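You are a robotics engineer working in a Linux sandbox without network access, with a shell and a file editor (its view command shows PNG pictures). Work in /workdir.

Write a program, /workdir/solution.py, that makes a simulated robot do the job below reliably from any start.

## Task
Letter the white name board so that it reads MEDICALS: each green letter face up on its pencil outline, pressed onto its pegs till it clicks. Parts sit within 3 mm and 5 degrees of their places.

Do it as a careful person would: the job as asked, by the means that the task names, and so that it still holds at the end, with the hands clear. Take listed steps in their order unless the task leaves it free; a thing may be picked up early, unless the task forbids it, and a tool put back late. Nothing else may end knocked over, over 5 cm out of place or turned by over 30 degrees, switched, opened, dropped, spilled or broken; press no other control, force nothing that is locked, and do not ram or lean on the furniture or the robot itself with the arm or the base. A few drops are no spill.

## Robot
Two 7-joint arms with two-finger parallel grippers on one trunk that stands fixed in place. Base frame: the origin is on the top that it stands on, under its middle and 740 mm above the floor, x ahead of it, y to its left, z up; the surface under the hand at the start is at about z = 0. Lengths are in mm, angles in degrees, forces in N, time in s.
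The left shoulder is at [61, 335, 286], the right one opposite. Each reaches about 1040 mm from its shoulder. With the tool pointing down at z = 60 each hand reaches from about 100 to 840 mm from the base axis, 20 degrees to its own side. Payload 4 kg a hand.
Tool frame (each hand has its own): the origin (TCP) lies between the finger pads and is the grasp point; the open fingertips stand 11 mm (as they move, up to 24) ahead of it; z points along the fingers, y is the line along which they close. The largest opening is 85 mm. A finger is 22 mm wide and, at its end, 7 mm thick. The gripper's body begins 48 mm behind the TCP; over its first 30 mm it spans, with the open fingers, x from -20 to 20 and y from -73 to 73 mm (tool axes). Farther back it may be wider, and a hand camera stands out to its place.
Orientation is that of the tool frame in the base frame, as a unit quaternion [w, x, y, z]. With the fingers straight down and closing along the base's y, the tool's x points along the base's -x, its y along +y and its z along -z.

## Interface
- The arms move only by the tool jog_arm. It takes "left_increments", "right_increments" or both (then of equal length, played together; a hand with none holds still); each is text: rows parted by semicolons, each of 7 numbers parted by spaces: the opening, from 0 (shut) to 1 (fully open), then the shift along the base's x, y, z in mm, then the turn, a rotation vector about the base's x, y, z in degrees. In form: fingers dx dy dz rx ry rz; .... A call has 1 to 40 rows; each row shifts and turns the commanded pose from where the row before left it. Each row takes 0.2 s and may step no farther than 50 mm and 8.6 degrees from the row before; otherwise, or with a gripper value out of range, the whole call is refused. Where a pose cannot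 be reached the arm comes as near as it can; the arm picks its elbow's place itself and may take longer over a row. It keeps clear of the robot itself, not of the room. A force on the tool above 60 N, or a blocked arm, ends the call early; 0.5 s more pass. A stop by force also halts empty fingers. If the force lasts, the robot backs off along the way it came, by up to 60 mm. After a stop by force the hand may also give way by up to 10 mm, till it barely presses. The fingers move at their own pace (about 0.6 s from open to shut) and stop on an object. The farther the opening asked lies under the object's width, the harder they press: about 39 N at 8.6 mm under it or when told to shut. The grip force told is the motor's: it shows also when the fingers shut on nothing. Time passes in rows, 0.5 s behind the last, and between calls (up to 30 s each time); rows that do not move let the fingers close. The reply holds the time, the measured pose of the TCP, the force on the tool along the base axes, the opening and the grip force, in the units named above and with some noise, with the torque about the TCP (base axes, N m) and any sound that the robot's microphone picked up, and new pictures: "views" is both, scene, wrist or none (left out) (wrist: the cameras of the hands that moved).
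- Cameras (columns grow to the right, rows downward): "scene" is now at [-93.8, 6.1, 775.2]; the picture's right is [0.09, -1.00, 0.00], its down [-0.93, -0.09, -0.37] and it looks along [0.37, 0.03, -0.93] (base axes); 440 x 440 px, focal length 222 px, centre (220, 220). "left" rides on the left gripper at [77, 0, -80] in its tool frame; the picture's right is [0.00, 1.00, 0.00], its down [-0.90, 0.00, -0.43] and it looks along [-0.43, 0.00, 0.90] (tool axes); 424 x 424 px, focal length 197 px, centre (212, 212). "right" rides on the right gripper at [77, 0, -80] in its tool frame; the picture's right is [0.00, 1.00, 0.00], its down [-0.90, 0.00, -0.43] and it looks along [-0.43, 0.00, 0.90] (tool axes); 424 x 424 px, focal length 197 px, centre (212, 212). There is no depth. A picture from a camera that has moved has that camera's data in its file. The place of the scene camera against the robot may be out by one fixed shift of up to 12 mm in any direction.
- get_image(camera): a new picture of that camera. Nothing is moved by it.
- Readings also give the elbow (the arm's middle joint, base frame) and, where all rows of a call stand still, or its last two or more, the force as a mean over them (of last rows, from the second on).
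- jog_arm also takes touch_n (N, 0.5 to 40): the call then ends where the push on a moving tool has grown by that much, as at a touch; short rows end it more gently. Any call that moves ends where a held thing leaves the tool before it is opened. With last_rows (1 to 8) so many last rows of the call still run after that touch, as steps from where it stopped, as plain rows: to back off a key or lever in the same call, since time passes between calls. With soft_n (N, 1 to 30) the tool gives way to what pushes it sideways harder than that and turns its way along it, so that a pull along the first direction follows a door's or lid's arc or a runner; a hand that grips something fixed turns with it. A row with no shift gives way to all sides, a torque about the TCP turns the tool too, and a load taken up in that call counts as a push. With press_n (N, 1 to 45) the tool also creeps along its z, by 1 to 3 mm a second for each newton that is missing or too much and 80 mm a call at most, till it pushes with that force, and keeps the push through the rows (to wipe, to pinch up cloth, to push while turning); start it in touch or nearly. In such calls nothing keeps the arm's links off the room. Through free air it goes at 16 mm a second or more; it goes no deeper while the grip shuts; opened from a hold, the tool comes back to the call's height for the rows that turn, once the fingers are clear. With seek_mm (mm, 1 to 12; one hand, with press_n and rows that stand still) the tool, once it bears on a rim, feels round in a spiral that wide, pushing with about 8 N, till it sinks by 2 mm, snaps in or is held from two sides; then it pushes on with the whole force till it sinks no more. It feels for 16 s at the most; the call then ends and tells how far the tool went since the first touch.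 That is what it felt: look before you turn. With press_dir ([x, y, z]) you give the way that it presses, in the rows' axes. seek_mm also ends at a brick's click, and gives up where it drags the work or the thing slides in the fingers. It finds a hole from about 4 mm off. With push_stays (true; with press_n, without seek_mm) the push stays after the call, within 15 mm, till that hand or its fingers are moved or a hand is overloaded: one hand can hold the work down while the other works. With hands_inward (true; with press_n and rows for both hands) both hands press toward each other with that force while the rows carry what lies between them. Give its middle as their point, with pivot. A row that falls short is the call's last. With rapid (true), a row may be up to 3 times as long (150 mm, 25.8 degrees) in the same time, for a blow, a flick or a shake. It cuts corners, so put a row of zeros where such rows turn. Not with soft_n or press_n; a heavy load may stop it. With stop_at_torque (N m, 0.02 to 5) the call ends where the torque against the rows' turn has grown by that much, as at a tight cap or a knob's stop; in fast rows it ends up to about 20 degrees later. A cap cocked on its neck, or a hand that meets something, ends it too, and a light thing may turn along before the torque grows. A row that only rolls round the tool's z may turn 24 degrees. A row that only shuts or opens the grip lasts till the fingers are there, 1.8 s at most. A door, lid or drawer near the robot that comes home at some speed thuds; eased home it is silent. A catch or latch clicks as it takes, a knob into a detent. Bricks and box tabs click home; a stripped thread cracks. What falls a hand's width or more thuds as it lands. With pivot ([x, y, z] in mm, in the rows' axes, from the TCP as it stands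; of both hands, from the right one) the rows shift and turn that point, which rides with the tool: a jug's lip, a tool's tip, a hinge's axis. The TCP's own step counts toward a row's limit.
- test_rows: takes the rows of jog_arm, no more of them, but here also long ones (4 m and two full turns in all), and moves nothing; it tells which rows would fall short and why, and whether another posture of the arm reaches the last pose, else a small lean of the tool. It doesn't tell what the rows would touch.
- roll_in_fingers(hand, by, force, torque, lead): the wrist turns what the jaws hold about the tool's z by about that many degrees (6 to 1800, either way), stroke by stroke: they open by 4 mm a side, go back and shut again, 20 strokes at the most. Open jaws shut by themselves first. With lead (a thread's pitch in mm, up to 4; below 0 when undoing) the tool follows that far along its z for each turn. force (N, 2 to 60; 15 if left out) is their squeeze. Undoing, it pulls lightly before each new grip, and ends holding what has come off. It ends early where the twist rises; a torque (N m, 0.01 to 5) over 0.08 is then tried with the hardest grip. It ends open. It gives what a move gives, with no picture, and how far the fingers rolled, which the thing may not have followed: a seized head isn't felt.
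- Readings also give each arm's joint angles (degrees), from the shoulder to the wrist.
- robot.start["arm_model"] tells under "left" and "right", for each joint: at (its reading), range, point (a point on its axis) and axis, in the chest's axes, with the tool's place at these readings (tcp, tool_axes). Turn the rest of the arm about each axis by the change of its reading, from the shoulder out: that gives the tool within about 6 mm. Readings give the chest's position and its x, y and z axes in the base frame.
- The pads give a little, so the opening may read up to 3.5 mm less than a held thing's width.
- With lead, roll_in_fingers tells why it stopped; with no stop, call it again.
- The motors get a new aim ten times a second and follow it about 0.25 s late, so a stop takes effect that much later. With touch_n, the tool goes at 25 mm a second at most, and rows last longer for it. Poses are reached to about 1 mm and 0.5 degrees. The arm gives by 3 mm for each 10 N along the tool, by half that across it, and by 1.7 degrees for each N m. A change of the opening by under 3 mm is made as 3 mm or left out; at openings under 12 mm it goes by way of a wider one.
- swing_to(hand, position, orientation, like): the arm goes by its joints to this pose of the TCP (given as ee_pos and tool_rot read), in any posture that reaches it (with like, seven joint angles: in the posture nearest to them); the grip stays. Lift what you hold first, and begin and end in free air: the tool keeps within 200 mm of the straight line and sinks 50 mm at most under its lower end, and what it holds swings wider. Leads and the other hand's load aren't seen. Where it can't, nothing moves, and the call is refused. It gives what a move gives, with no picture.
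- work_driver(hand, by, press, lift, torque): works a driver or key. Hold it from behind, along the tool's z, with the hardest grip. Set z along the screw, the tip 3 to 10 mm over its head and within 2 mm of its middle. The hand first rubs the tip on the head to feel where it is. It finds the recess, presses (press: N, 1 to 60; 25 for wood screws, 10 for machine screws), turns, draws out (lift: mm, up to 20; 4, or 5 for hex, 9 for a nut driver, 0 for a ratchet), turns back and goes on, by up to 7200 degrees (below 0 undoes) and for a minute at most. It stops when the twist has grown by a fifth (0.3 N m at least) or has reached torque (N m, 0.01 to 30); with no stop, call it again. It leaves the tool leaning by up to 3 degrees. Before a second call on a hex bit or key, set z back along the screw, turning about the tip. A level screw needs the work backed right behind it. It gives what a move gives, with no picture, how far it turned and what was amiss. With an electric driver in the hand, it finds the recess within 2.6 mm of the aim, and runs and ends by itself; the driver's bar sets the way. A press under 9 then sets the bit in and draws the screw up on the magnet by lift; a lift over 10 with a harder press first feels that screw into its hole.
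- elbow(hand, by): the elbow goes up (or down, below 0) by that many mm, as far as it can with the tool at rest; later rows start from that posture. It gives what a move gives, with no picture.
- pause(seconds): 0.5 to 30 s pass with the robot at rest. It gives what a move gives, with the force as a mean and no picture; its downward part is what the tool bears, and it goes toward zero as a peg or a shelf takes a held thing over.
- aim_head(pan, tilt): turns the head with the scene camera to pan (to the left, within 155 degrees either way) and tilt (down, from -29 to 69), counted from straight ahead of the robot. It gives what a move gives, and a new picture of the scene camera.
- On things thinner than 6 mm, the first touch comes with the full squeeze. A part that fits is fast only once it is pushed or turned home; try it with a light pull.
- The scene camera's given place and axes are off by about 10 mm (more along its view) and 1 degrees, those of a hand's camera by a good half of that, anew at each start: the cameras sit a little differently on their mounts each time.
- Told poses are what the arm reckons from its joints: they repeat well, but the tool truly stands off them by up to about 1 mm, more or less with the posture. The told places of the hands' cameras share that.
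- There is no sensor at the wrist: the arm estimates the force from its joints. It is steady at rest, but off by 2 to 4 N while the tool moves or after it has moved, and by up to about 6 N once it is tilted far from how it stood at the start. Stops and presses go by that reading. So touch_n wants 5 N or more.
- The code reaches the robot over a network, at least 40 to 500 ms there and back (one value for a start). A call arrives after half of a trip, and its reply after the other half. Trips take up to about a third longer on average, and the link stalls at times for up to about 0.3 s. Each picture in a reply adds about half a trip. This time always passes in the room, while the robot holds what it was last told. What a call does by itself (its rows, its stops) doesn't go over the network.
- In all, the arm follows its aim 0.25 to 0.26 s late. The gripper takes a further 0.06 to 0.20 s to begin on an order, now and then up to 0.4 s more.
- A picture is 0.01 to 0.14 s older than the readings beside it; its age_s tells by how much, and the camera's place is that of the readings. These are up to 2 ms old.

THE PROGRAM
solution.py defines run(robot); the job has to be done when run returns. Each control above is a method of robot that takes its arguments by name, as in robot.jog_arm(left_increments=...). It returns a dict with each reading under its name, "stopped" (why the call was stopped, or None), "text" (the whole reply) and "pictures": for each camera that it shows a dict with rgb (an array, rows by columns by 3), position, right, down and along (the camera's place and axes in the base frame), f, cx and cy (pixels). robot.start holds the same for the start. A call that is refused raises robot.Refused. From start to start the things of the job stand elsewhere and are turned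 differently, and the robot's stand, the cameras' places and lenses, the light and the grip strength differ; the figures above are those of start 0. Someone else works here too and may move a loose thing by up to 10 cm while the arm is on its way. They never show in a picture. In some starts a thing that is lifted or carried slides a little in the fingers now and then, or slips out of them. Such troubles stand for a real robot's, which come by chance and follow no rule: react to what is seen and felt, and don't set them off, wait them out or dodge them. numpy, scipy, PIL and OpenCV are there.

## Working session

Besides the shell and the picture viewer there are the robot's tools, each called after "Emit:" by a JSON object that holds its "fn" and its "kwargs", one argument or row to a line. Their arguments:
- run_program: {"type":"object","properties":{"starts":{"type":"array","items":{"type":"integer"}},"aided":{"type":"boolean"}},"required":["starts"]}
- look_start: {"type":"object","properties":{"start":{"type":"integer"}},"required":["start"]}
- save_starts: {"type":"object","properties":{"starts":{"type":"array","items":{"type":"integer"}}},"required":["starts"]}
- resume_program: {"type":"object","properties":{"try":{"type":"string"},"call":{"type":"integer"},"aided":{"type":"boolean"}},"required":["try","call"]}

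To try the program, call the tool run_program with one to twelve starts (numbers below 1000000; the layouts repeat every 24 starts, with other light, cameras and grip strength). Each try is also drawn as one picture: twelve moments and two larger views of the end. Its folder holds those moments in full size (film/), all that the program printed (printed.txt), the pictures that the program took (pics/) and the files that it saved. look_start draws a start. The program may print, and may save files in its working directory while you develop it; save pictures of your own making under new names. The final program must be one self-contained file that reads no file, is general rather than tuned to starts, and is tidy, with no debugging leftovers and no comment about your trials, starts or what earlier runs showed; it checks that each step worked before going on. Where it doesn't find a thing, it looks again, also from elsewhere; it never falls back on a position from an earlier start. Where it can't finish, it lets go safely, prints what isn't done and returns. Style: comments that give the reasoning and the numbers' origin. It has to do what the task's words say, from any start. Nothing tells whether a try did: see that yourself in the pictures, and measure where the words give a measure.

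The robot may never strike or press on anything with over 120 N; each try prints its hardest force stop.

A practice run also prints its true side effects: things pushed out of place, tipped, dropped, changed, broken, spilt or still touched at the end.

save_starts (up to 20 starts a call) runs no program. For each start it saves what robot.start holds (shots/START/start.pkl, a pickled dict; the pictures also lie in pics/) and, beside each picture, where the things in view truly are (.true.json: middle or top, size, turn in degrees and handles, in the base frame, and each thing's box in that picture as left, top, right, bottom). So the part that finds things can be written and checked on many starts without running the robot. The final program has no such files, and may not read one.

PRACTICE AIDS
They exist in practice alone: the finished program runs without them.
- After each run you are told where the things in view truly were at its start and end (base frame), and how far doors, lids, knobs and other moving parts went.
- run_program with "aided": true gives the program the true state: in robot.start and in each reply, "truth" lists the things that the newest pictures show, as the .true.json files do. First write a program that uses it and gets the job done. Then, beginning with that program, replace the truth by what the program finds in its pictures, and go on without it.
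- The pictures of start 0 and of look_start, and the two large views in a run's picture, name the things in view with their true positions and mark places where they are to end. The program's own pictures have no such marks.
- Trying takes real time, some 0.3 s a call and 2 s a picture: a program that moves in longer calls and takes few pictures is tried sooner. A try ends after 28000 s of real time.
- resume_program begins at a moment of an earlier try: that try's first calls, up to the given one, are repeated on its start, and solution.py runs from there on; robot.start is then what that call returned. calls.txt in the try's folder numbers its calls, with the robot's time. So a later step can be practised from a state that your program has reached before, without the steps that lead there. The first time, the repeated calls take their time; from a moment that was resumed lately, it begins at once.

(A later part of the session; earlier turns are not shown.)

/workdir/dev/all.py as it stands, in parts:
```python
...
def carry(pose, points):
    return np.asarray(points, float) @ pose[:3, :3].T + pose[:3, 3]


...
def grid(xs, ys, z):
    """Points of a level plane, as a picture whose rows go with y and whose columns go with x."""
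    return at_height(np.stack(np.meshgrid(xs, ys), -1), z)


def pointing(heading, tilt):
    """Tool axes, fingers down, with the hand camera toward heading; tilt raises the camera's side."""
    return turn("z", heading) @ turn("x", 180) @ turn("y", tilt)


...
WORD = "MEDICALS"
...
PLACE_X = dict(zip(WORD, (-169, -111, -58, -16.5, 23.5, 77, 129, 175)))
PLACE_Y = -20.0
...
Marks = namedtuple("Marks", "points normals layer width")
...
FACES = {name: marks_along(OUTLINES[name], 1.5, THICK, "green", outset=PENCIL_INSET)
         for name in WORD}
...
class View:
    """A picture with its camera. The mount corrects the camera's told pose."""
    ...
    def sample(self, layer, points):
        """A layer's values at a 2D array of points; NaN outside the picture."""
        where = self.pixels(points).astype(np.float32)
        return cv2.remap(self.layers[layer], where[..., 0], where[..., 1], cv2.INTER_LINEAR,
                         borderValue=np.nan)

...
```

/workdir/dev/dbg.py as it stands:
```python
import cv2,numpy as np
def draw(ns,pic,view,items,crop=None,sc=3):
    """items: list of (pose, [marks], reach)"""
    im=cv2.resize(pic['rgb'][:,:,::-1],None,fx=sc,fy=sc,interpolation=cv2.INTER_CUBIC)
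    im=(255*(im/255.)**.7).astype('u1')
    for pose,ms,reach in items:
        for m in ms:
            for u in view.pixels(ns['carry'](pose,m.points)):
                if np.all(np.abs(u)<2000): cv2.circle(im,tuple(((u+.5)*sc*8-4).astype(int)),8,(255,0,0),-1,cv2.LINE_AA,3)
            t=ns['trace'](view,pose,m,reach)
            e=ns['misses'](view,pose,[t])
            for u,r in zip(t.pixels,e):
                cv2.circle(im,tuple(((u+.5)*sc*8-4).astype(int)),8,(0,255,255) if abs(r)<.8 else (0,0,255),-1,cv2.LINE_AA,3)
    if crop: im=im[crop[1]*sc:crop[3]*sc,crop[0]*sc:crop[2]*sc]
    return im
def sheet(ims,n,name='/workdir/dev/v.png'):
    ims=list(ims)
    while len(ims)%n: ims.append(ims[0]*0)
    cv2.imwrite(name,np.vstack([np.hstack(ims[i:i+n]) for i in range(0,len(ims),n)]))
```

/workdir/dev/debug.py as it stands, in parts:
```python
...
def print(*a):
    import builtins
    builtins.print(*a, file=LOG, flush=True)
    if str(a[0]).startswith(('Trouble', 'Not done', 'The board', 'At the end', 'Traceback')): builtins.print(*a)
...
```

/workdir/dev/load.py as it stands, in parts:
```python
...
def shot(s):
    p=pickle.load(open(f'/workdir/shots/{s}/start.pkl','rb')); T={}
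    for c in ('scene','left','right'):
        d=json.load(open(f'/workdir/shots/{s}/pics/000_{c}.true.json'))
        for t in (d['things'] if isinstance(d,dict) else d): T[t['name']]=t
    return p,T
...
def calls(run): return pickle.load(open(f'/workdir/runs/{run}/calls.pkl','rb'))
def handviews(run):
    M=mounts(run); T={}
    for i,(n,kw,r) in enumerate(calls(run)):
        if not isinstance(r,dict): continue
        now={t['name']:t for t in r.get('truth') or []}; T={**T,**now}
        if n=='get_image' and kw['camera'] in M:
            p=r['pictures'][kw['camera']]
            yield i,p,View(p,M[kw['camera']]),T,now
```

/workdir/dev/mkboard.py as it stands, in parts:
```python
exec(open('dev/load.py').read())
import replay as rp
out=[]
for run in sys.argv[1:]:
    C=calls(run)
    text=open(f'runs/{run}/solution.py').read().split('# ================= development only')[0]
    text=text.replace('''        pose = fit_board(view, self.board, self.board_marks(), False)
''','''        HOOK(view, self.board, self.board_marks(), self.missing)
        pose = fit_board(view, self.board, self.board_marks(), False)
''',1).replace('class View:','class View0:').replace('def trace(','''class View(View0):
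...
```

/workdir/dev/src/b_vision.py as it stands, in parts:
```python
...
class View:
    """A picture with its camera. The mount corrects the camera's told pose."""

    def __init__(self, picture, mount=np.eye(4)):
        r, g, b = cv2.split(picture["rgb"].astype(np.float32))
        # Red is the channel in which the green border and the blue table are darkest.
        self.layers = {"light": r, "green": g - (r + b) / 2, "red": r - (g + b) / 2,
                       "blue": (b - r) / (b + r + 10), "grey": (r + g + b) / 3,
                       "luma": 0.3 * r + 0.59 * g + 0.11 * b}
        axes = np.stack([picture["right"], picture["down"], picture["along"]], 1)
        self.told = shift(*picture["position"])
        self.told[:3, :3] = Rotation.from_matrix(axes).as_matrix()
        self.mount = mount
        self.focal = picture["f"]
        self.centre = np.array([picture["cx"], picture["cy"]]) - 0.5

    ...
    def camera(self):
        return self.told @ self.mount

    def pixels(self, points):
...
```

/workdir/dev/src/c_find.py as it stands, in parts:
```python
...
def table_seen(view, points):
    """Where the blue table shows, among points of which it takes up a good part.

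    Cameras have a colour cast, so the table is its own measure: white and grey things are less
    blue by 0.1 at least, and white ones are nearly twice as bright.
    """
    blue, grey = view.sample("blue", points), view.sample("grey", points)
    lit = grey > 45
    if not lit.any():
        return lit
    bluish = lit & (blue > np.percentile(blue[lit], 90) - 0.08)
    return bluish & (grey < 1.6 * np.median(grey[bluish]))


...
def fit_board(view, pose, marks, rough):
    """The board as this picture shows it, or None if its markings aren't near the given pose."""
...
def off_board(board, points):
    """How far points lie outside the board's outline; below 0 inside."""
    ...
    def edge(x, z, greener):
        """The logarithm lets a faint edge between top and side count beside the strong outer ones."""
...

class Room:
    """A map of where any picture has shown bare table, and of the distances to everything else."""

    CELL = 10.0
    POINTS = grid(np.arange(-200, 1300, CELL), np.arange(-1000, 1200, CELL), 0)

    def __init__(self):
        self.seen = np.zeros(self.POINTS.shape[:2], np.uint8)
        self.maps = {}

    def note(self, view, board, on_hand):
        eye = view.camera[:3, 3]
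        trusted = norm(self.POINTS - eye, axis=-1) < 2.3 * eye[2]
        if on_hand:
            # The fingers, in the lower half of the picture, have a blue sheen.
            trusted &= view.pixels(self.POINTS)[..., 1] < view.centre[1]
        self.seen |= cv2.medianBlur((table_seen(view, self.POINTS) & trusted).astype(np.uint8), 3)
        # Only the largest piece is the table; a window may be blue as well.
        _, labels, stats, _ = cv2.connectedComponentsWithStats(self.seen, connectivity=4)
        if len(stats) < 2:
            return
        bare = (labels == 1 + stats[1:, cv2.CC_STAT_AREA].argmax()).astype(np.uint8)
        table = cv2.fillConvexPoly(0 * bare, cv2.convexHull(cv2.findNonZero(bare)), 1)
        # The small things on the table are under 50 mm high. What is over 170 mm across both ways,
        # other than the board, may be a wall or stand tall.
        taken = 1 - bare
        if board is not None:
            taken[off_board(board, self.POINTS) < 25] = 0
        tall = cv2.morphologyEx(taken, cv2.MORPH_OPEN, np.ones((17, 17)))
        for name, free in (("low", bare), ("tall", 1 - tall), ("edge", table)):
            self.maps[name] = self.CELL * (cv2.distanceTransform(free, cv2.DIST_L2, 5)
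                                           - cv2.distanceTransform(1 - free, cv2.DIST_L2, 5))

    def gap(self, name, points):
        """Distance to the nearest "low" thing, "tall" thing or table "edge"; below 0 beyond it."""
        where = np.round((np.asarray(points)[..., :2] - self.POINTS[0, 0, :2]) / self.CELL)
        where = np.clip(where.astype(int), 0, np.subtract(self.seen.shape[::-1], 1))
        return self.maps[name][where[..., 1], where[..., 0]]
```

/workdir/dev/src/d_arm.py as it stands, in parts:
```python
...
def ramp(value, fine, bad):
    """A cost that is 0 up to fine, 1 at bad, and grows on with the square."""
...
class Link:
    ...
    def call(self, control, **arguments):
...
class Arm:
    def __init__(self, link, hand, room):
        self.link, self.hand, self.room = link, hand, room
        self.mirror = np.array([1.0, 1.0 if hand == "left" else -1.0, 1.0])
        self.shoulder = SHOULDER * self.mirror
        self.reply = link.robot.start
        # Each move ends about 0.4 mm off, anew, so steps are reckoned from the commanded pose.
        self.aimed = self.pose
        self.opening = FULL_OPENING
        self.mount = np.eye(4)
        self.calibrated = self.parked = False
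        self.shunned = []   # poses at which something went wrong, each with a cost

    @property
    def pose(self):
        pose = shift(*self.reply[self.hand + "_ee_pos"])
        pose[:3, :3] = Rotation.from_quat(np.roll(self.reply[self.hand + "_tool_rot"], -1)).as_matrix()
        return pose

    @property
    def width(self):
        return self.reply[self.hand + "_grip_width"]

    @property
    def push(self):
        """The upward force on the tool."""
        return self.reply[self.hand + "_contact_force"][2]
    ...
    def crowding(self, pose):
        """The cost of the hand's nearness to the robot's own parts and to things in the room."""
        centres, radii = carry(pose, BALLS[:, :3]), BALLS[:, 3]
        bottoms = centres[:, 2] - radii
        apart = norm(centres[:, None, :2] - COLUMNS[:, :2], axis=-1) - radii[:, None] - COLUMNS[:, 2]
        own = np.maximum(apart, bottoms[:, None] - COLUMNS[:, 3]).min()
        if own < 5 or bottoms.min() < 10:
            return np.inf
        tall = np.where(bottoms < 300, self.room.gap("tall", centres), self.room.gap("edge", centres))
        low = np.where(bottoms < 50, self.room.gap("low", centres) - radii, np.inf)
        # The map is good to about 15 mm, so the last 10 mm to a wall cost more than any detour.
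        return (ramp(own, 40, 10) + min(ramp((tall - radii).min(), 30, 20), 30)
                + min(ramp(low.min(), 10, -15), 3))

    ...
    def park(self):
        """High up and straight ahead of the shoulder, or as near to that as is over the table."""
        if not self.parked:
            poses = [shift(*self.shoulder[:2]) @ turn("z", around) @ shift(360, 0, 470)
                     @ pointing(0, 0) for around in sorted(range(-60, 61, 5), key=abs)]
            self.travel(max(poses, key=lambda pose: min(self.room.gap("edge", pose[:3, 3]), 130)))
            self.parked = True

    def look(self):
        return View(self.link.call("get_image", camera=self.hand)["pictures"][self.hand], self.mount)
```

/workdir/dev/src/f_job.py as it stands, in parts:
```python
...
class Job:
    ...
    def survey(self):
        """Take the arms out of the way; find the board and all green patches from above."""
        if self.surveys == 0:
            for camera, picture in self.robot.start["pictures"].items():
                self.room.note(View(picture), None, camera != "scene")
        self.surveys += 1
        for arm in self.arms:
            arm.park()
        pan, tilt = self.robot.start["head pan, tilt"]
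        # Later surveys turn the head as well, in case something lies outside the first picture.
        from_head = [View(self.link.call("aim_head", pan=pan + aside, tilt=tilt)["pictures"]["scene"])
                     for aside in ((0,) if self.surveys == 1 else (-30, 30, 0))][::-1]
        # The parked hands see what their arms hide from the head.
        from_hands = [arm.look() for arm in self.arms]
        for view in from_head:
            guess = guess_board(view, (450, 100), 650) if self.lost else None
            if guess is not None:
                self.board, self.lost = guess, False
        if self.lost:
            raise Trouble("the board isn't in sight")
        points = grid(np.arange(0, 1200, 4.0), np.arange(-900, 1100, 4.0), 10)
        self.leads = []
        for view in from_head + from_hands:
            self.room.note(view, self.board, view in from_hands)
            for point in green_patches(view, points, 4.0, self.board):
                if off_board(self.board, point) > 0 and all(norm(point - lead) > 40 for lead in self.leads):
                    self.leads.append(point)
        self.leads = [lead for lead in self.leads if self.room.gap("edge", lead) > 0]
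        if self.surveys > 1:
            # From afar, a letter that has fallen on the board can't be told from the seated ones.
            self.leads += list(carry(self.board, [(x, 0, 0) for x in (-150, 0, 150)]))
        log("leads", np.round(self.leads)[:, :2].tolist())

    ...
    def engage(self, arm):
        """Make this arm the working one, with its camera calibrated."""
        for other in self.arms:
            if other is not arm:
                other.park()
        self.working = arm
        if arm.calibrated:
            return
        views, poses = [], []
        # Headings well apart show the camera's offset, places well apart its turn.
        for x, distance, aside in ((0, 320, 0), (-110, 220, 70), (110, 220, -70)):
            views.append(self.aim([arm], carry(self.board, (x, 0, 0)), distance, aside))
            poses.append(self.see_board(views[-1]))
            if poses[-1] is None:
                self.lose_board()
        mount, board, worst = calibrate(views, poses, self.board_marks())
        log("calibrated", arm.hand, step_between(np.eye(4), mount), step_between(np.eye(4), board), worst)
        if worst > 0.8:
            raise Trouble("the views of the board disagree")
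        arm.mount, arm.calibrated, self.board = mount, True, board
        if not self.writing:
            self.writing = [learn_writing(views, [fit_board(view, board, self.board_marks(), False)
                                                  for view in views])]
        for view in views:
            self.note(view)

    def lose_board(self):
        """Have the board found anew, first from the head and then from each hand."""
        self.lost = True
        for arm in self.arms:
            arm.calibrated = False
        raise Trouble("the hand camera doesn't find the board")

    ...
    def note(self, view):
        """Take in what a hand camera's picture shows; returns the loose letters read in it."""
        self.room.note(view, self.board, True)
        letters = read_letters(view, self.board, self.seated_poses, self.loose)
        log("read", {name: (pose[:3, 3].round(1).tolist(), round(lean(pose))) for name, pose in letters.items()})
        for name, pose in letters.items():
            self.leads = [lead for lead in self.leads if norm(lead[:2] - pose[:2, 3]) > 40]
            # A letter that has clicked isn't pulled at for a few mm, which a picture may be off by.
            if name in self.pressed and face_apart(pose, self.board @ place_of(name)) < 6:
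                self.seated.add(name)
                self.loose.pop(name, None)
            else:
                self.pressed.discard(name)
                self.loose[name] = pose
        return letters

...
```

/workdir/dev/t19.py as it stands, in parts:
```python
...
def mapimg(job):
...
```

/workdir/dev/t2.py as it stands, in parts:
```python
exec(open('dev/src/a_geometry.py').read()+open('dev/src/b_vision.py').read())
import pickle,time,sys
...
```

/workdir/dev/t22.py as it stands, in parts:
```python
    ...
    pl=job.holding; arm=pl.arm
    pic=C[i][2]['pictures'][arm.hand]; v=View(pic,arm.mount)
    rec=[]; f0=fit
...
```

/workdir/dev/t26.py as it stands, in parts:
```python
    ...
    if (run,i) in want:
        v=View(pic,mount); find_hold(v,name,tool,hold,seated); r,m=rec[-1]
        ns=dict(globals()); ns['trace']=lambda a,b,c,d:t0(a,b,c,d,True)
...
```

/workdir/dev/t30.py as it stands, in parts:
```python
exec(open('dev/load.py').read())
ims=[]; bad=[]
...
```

View /workdir/dev/v2.png

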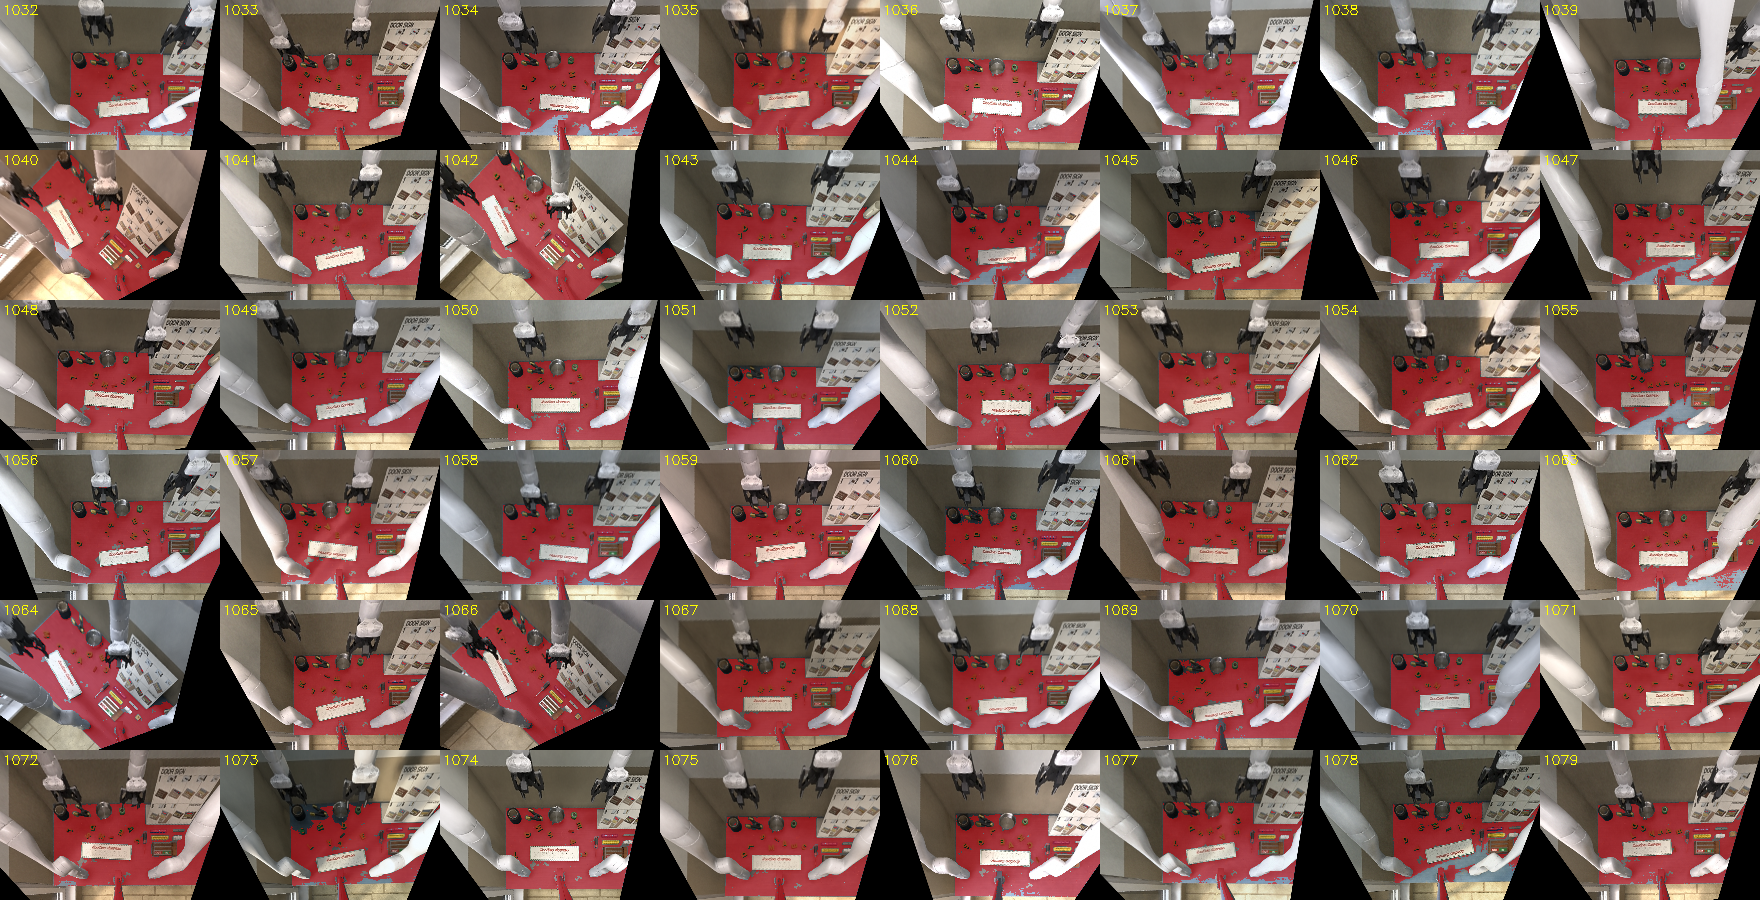

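```bash
cd /workdir && cat > dev/t31.py <<'EOF'
exec(open('dev/load.py').read())
ims=[]
for s in (1044,1055,1063,1078,1040,1073,1064,1030):
    p,T=shot(s)
    v=View(p['pictures']['scene']); P=Room.POINTS
    blue,grey=v.sample('blue',P),v.sample('grey',P); lit=grey>45
    top=np.percentile(blue[lit],90); med=np.median(grey[lit&(blue>top-.08)])
    b,g=v.layers['blue'],v.layers['grey']
    im=p['pictures']['scene']['rgb'][:,:,::-1].copy()
    for m,c in (((b>top-.08)&(g<1.6*med)&(g>45),(0,0,255)),((b>top-.08)&(g>=1.6*med),(0,255,255)),((b<=top-.08)&(b>top-.12)&(g>45)&(g<2*med),(0,255,0))): im[m]=(im[m]*.5+np.array(c)*.5).astype('u1')
    cv2.putText(im,f'{s} {top:.2f} {med:.0f}',(2,14),0,.5,(0,255,255),1); ims.append(im)
sheet(ims,4)
EOF
python3 dev/t31.py
```

```text
(no output)
```

View /workdir/dev/v.png

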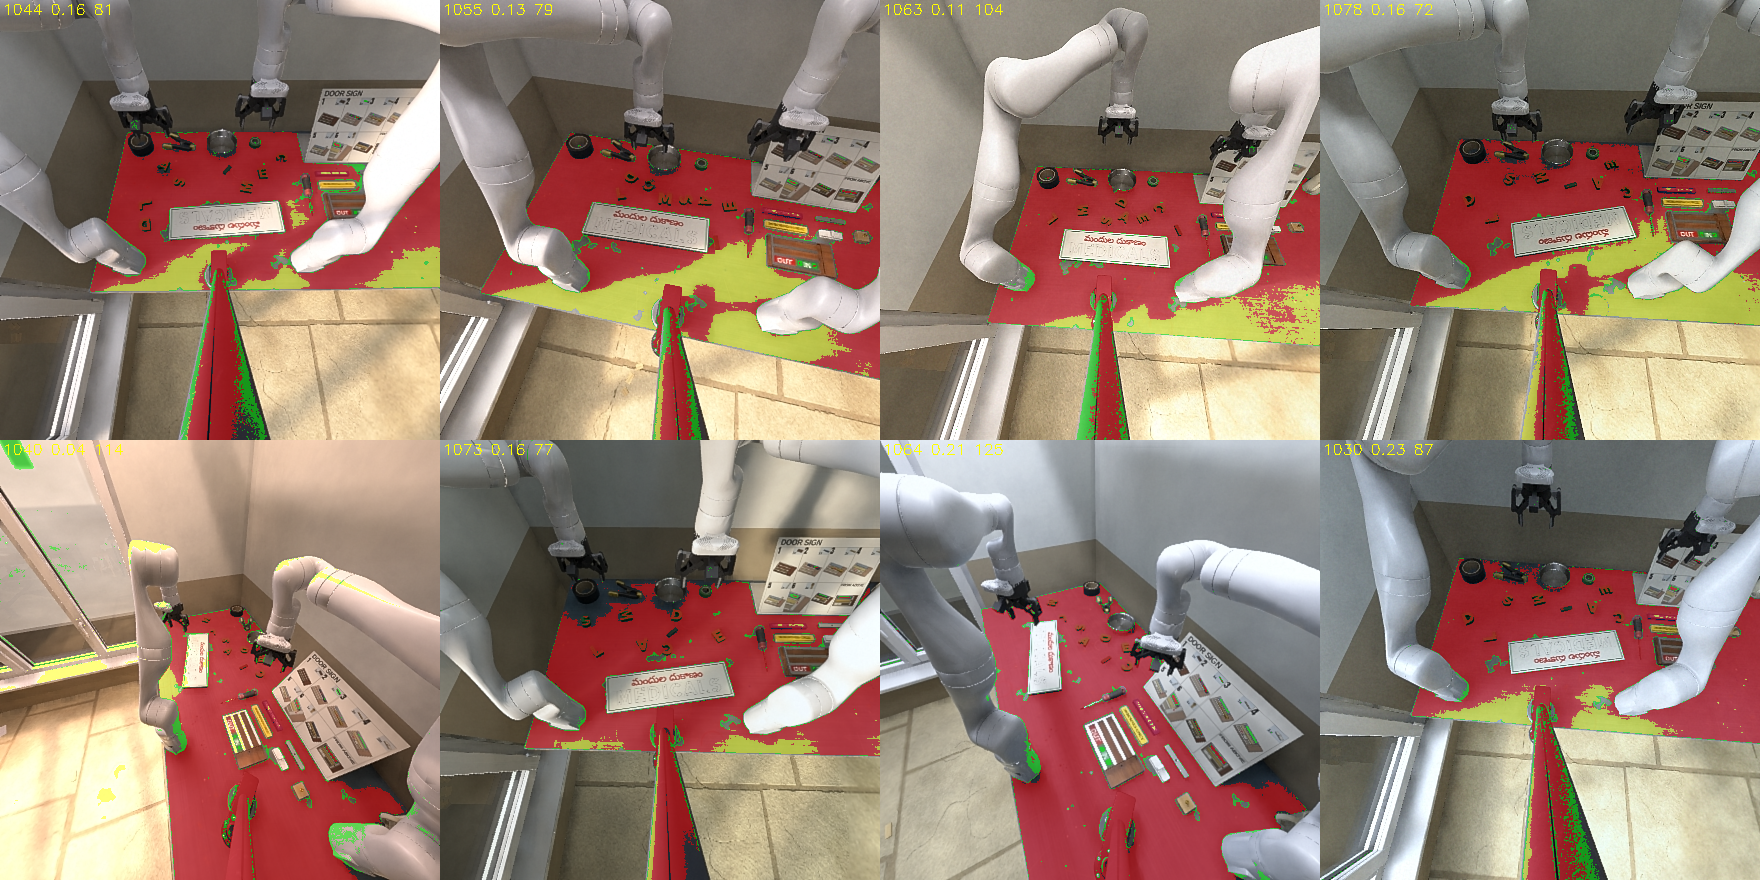

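```bash
cd /workdir && python3 - <<'EOF'
def edit(p,pairs):
    s=open(p).read()
    for old,new in pairs:
        assert s.count(old)==1,(p,s.count(old),old)
        s=s.replace(old,new)
    open(p,'w').write(s)
s=open('dev/src/c_find.py').read()
a=s.index('class Room:'); b=s.index('    def gap(self')
s=s[:a]+'''class Room:
    """A map of where any picture has shown bare table, and of the distances to everything else."""

    CELL = 10.0
    POINTS = grid(np.arange(-200, 1300, CELL), np.arange(-1000, 1200, CELL), 0)

    def __init__(self):
        self.seen = np.zeros(self.POINTS.shape[:2], np.uint8)
        self.certain = self.seen.copy()   # table even if the camera's told pose is off
        self.maps = {}

    def distances(self, mask):
        return self.CELL * cv2.distanceTransform(mask, cv2.DIST_L2, 5)

    def note(self, view, board):
        eye = view.camera[:3, 3]
        far = norm(self.POINTS - eye, axis=-1)
        shown = table_seen(view, self.POINTS) & (far < 2.3 * eye[2])
        if view.on_hand:
            # The fingers, in the lower half of the picture, have a blue sheen.
            shown &= view.pixels(self.POINTS)[..., 1] < view.centre[1]
        shown = cv2.medianBlur(shown.astype(np.uint8), 3)
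        self.seen |= shown
        self.certain |= self.distances(shown) > view.doubt * far ** 2 / eye[2]
        # Only the largest piece is the table; a window may be blue as well.
        _, labels, stats, _ = cv2.connectedComponentsWithStats(self.seen, connectivity=4)
        bare = (labels == 1 + np.argmax([*stats[1:, cv2.CC_STAT_AREA], 0])).astype(np.uint8)
        if not (bare & self.certain).any():
            return
        table = cv2.fillConvexPoly(0 * bare, cv2.convexHull(cv2.findNonZero(bare & self.certain)), 1)
        # The small things on the table are under 50 mm high. What is over 170 mm across both ways,
        # other than the board, may be a wall or stand tall.
        taken = 1 - bare
        if board is not None:
            taken[off_board(board, self.POINTS) < 25] = 0
        tall = cv2.morphologyEx(taken, cv2.MORPH_OPEN, np.ones((17, 17)))
        for name, free in (("low", bare & table), ("tall", table & ~tall), ("edge", table)):
            self.maps[name] = self.distances(free) - self.distances(1 - free)

'''+s[b:]
open('dev/src/c_find.py','w').write(s)
edit('dev/src/c_find.py',[
('''    Cameras have a colour cast, so the table is its own measure: white and grey things are less
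    blue by 0.1 at least, and white ones are nearly twice as bright.
''','''    Cameras have a colour cast, so the table is its own measure: white and grey things are less
    blue by 0.1 at least. Nearly black or blown-out pixels have no colour to go by.
'''),
('''    lit = grey > 45
    if not lit.any():
        return lit
    bluish = lit & (blue > np.percentile(blue[lit], 90) - 0.08)
    return bluish & (grey < 1.6 * np.median(grey[bluish]))
''','''    lit = (grey > 40) & (grey < 230)
    return lit & (blue > np.percentile([*blue[lit], 0], 90) - 0.08)
''')])
edit('dev/src/b_vision.py',[
('''    """A picture with its camera. The mount corrects the camera's told pose."""

    def __init__(self, picture, mount=np.eye(4)):
''','''    """A picture with its camera. The mount, once it is known, corrects the camera's told pose."""

    def __init__(self, reply, camera, mount=None):
        picture = reply["pictures"][camera]
'''),
('''        self.mount = mount
''','''        self.mount, self.on_hand = mount, camera != "scene"
'''),
('''        return self.told @ self.mount
''','''        return self.told if self.mount is None else self.told @ self.mount

    @property
    def doubt(self):
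        """The angle in radians by which a line of sight may be off, its origin's error included."""
        return 0.005 if self.mount is not None else 0.018 if self.on_hand else 0.028
''')])
edit('dev/src/d_arm.py',[
('''        self.mount = np.eye(4)
        self.calibrated = self.parked = False
''','''        self.mount = None   # of its camera, till that is calibrated
        self.overview = None   # its picture from the parking place
        self.parked = False
'''),
('''    @property
    def width(self):''','''    @property
    def calibrated(self):
        return self.mount is not None

    @property
    def width(self):'''),
('''View(self.link.call("get_image", camera=self.hand)["pictures"][self.hand], self.mount)''','''View(self.link.call("get_image", camera=self.hand), self.hand, self.mount)'''),
('''        # The map is good to about 15 mm, so the last 10 mm to a wall cost more than any detour.
        return (ramp(own, 40, 10) + min(ramp((tall - radii).min(), 30, 20), 30)
''','''        # Touching a wall costs more than any detour; but the map may have gaps, so it isn't ruled out.
        return (ramp(own, 40, 10) + min(ramp((tall - radii).min(), 24, 15), 30)
'''),
('''                     @ pointing(0, 0) for around''','''                     @ pointing(0, 12) for around'''),
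('''        """High up and straight ahead of the shoulder, or as near to that as is over the table."""
''','''        """High up and straight ahead of the shoulder, or as near to that as is over the table.

        The tilt lets the camera see out to the table's far edge.
        """
'''),
])
edit('dev/src/f_job.py',[
('''            for camera, picture in self.robot.start["pictures"].items():
                self.room.note(View(picture), None, camera != "scene")
''','''            for camera in self.robot.start["pictures"]:
                self.room.note(View(self.robot.start, camera), None)
'''),
('''View(self.link.call("aim_head", pan=pan + aside, tilt=tilt)["pictures"]["scene"])''','''View(self.link.call("aim_head", pan=pan + aside, tilt=tilt), "scene")'''),
('''        from_hands = [arm.look() for arm in self.arms]
''','''        for arm in self.arms:
            arm.overview = arm.look()
'''),
('''        for view in from_head + from_hands:
            self.room.note(view, self.board, view in from_hands)
''','''        for view in from_head + [arm.overview for arm in self.arms]:
            self.room.note(view, self.board)
'''),
('''        arm.mount, arm.calibrated, self.board = mount, True, board
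''','''        arm.mount = arm.overview.mount = mount
        self.board = board
        self.room.note(arm.overview, board)
'''),
('''            arm.calibrated = False
''','''            arm.mount = None
'''),
('self.room.note(view, self.board, True)','self.room.note(view, self.board)'),
])
s=open('dev/load.py').read()
if '_View' not in s:
    s+='''
_View=View
def V(pic,mount=None,cam='left'): return _View({'pictures':{cam:pic}},cam,mount)
'''
    s=s.replace("View(p,M[kw['camera']])","V(p,M[kw['camera']])")
    open('dev/load.py','w').write(s)
EOF
sed -i 's/View(pic,mount)/V(pic,mount)/; s/View(pic,arm.mount)/V(pic,arm.mount)/' dev/t2[1-6].py
python3 dev/mkboard.py 013_start31 013_start51 013_start52 013_start29 013_start34 013_start36 013_start38 013_start42; cp dev/boards.pkl dev/boards13.pkl
cat > dev/t32.py <<'EOF'
exec(open('dev/t19.py').read().split("if __name__")[0])
class J: pass
ims=[]
for run in ('013_start51','013_start37','013_start34','013_start31'):
    C=calls(run); j=J(); j.room=Room(); j.loose={}
    for i in (0,3,4,5):
        for cam in C[i][2]['pictures']: j.room.note(View(C[i][2],cam),None)
        if i in (0,5):
            xs=np.arange(500,1000,5.); print(run,i,[xs[j.room.gap('edge',grid(xs,[y],0)[0])>0].max(initial=0) for y in (-400,-200,0,200,400)])
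    ims.append(mapimg(j))
sheet(ims,2)
EOF
python3 dev/t32.py
```

```text
013_start31 12
013_start51 50
013_start52 91
013_start29 123
013_start34 160
013_start36 192
013_start38 224
013_start42 258
013_start51 0 [np.float64(710.0), np.float64(730.0), np.float64(690.0), np.float64(650.0), np.float64(610.0)]
013_start51 5 [np.float64(730.0), np.float64(745.0), np.float64(730.0), np.float64(710.0), np.float64(705.0)]
013_start37 0 [np.float64(590.0), np.float64(650.0), np.float64(625.0), np.float64(585.0), np.float64(550.0)]
013_start37 5 [np.float64(685.0), np.float64(690.0), np.float64(690.0), np.float64(690.0), np.float64(685.0)]
013_start34 0 [np.float64(0.0), np.float64(0.0), np.float64(670.0), np.float64(810.0), np.float64(945.0)]
013_start34 5 [np.float64(0.0), np.float64(530.0), np.float64(725.0), np.float64(850.0), np.float64(965.0)]
013_start31 0 [np.float64(645.0), np.float64(650.0), np.float64(650.0), np.float64(650.0), np.float64(565.0)]
013_start31 5 [np.float64(670.0), np.float64(685.0), np.float64(685.0), np.float64(685.0), np.float64(685.0)]
```

View /workdir/dev/v.png

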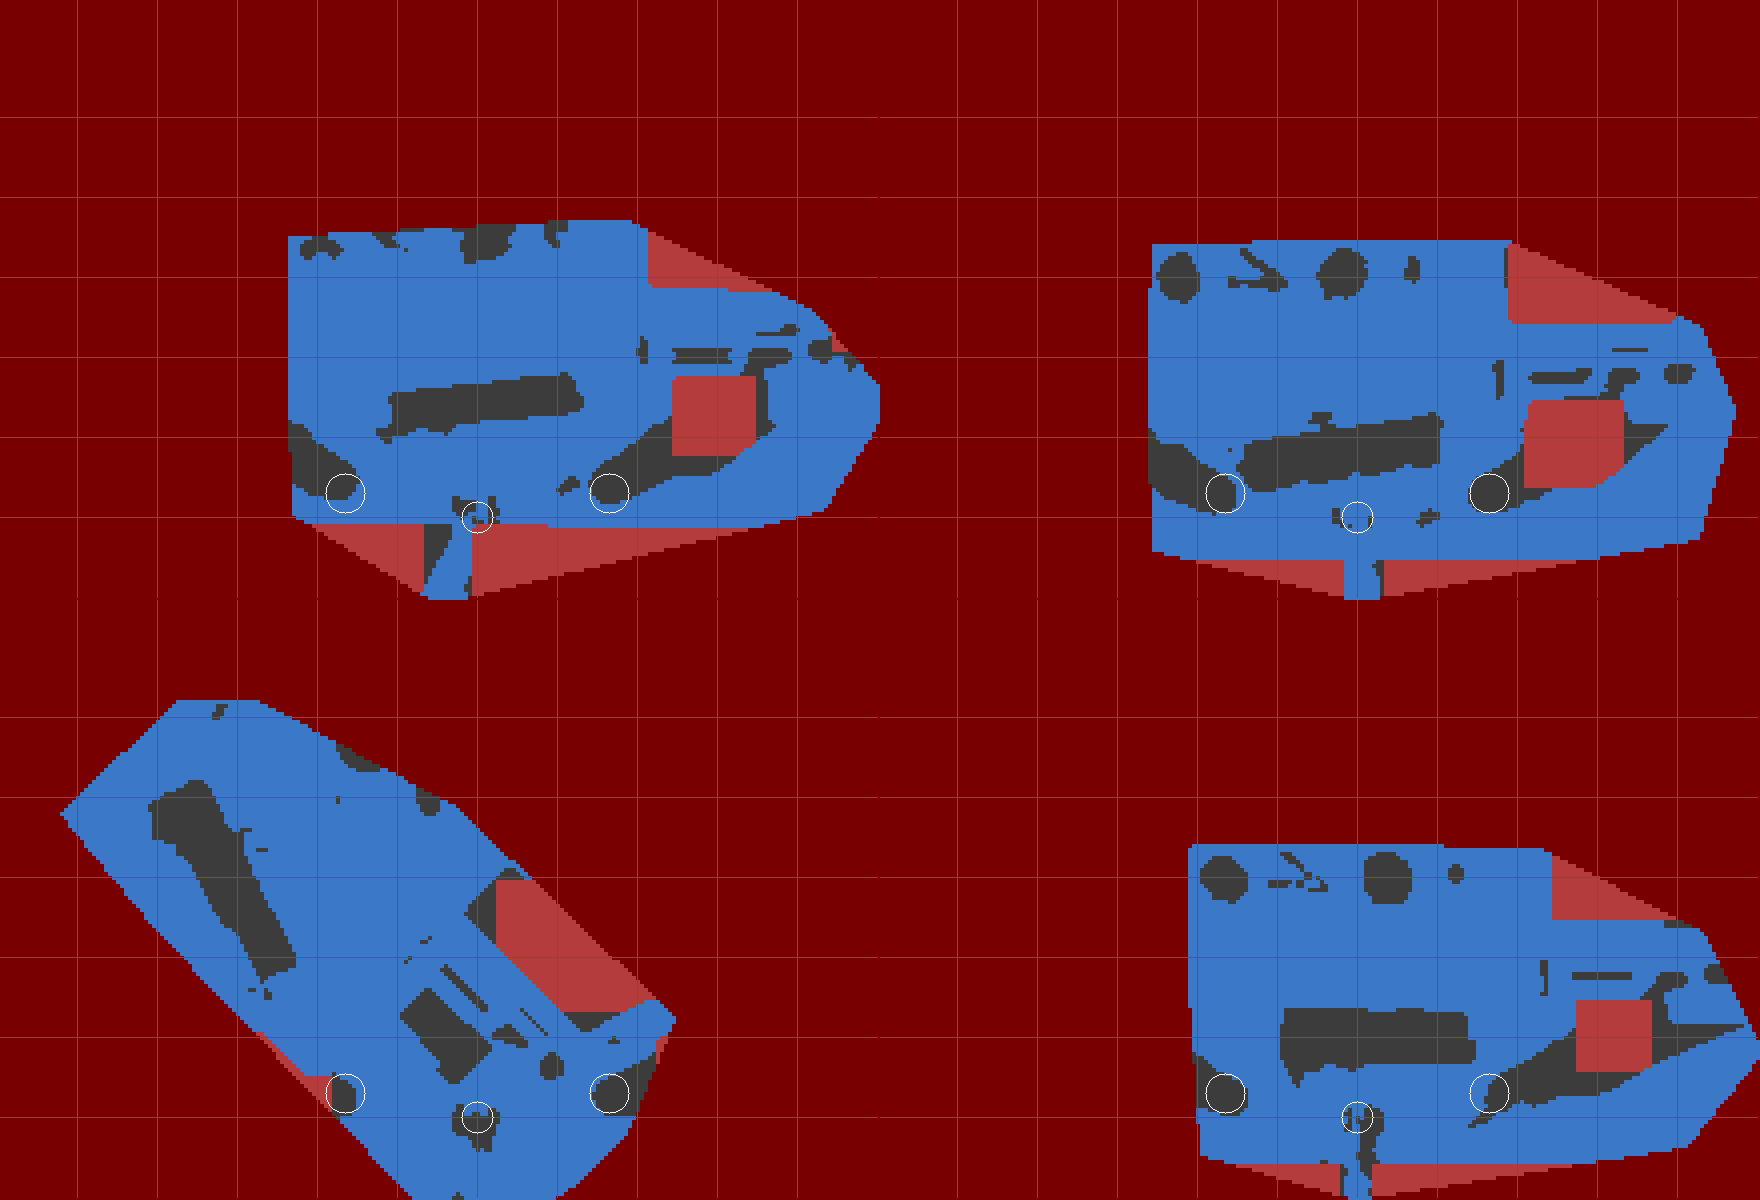

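```bash
cd /workdir && sed -i 's/(("low", bare & table), /(("low", bare \& self.certain), /' dev/src/c_find.py && cat > dev/t33.py <<'EOF'
exec(open('dev/load.py').read())
D=pickle.load(open('dev/boards13.pkl','rb'))
xs,ys=np.arange(-210,210,.25),np.arange(-52,12,.25)
tot=0;W=0
for run,pic,mount,board,marks,miss in D:
    if np.allclose(mount,np.eye(4)): continue
    v=V(pic,mount); marks=[Marks(*m) for m in marks]
    P=fit_board(v,board,marks,False)
    if P is None: continue
    pts=carry(P,grid(xs,ys,5.5)); l=v.sample('light',pts)
    d=pts-v.camera[:3,3]; dist=norm(d,axis=-1)
    w=np.isfinite(l)*(v.pixels(pts)[...,1]<v.centre[1])*(120/dist)**4*(-d[...,2]/dist)**12
    ok=np.zeros(len(xs))
    for n in miss: ok[np.abs(xs-PLACE_X[n])<26]=1
    for n in WORD:
        if n not in miss: ok[np.abs(xs-PLACE_X[n])<np.abs(FACES[n].points[:,0]).max()+8]=0
    l=np.nan_to_num(l); l=l/(cv2.GaussianBlur(l,(0,0),30)+1)
    tot=tot+l*w*ok; W=W+w*ok
m=(tot/(W+1e-9)).astype('f4'); m[W<1e-4]=1
b=cv2.GaussianBlur(m,(0,0),4)
n,lab,st,c=cv2.connectedComponentsWithStats((b<.8).astype('u1'))
for k in range(1,n):
    if st[k,4]>30:
        x,y=xs[0]+c[k,0]*.25,ys[0]+c[k,1]*.25; name=min(WORD,key=lambda n:abs(PLACE_X[n]-x)); print(name,round(x-PLACE_X[name],1),round(y-PLACE_Y,1),st[k,2:]*[.25,.25,1/16])
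cv2.imwrite('dev/v.png',np.clip(m[::-1]*200,0,255).astype('u1'))
EOF
python3 dev/t33.py
```

```text
S 0.6 -20.2 [ 5.    4.25 16.56]
C 1.9 -20.1 [ 4.5  4.  14. ]
L 9.9 -20.2 [ 4.    3.75 11.56]
A -17.3 -19.0 [ 4.75  4.25 15.88]
E -12.4 -17.4 [ 5.    4.25 16.12]
I 0.2 -17.1 [ 4.75  4.25 14.81]
M -19.7 -16.5 [ 4.75  4.5  16.44]
D 16.7 0.2 [ 4.75  3.75 14.31]
D -16.1 16.6 [ 5.   4.  15.5]
M 20.8 17.1 [ 4.25  3.5  11.88]
I 0.1 17.7 [ 4.5   4.5  15.69]
L -12.2 17.5 [ 4.5   4.25 14.94]
A -0.5 18.6 [ 4.75  3.5  12.44]
E 9.3 20.6 [ 4.5   3.75 13.  ]
C 1.9 20.5 [ 4.5   4.5  15.06]
S 0.6 20.4 [ 5.    4.25 16.69]
```

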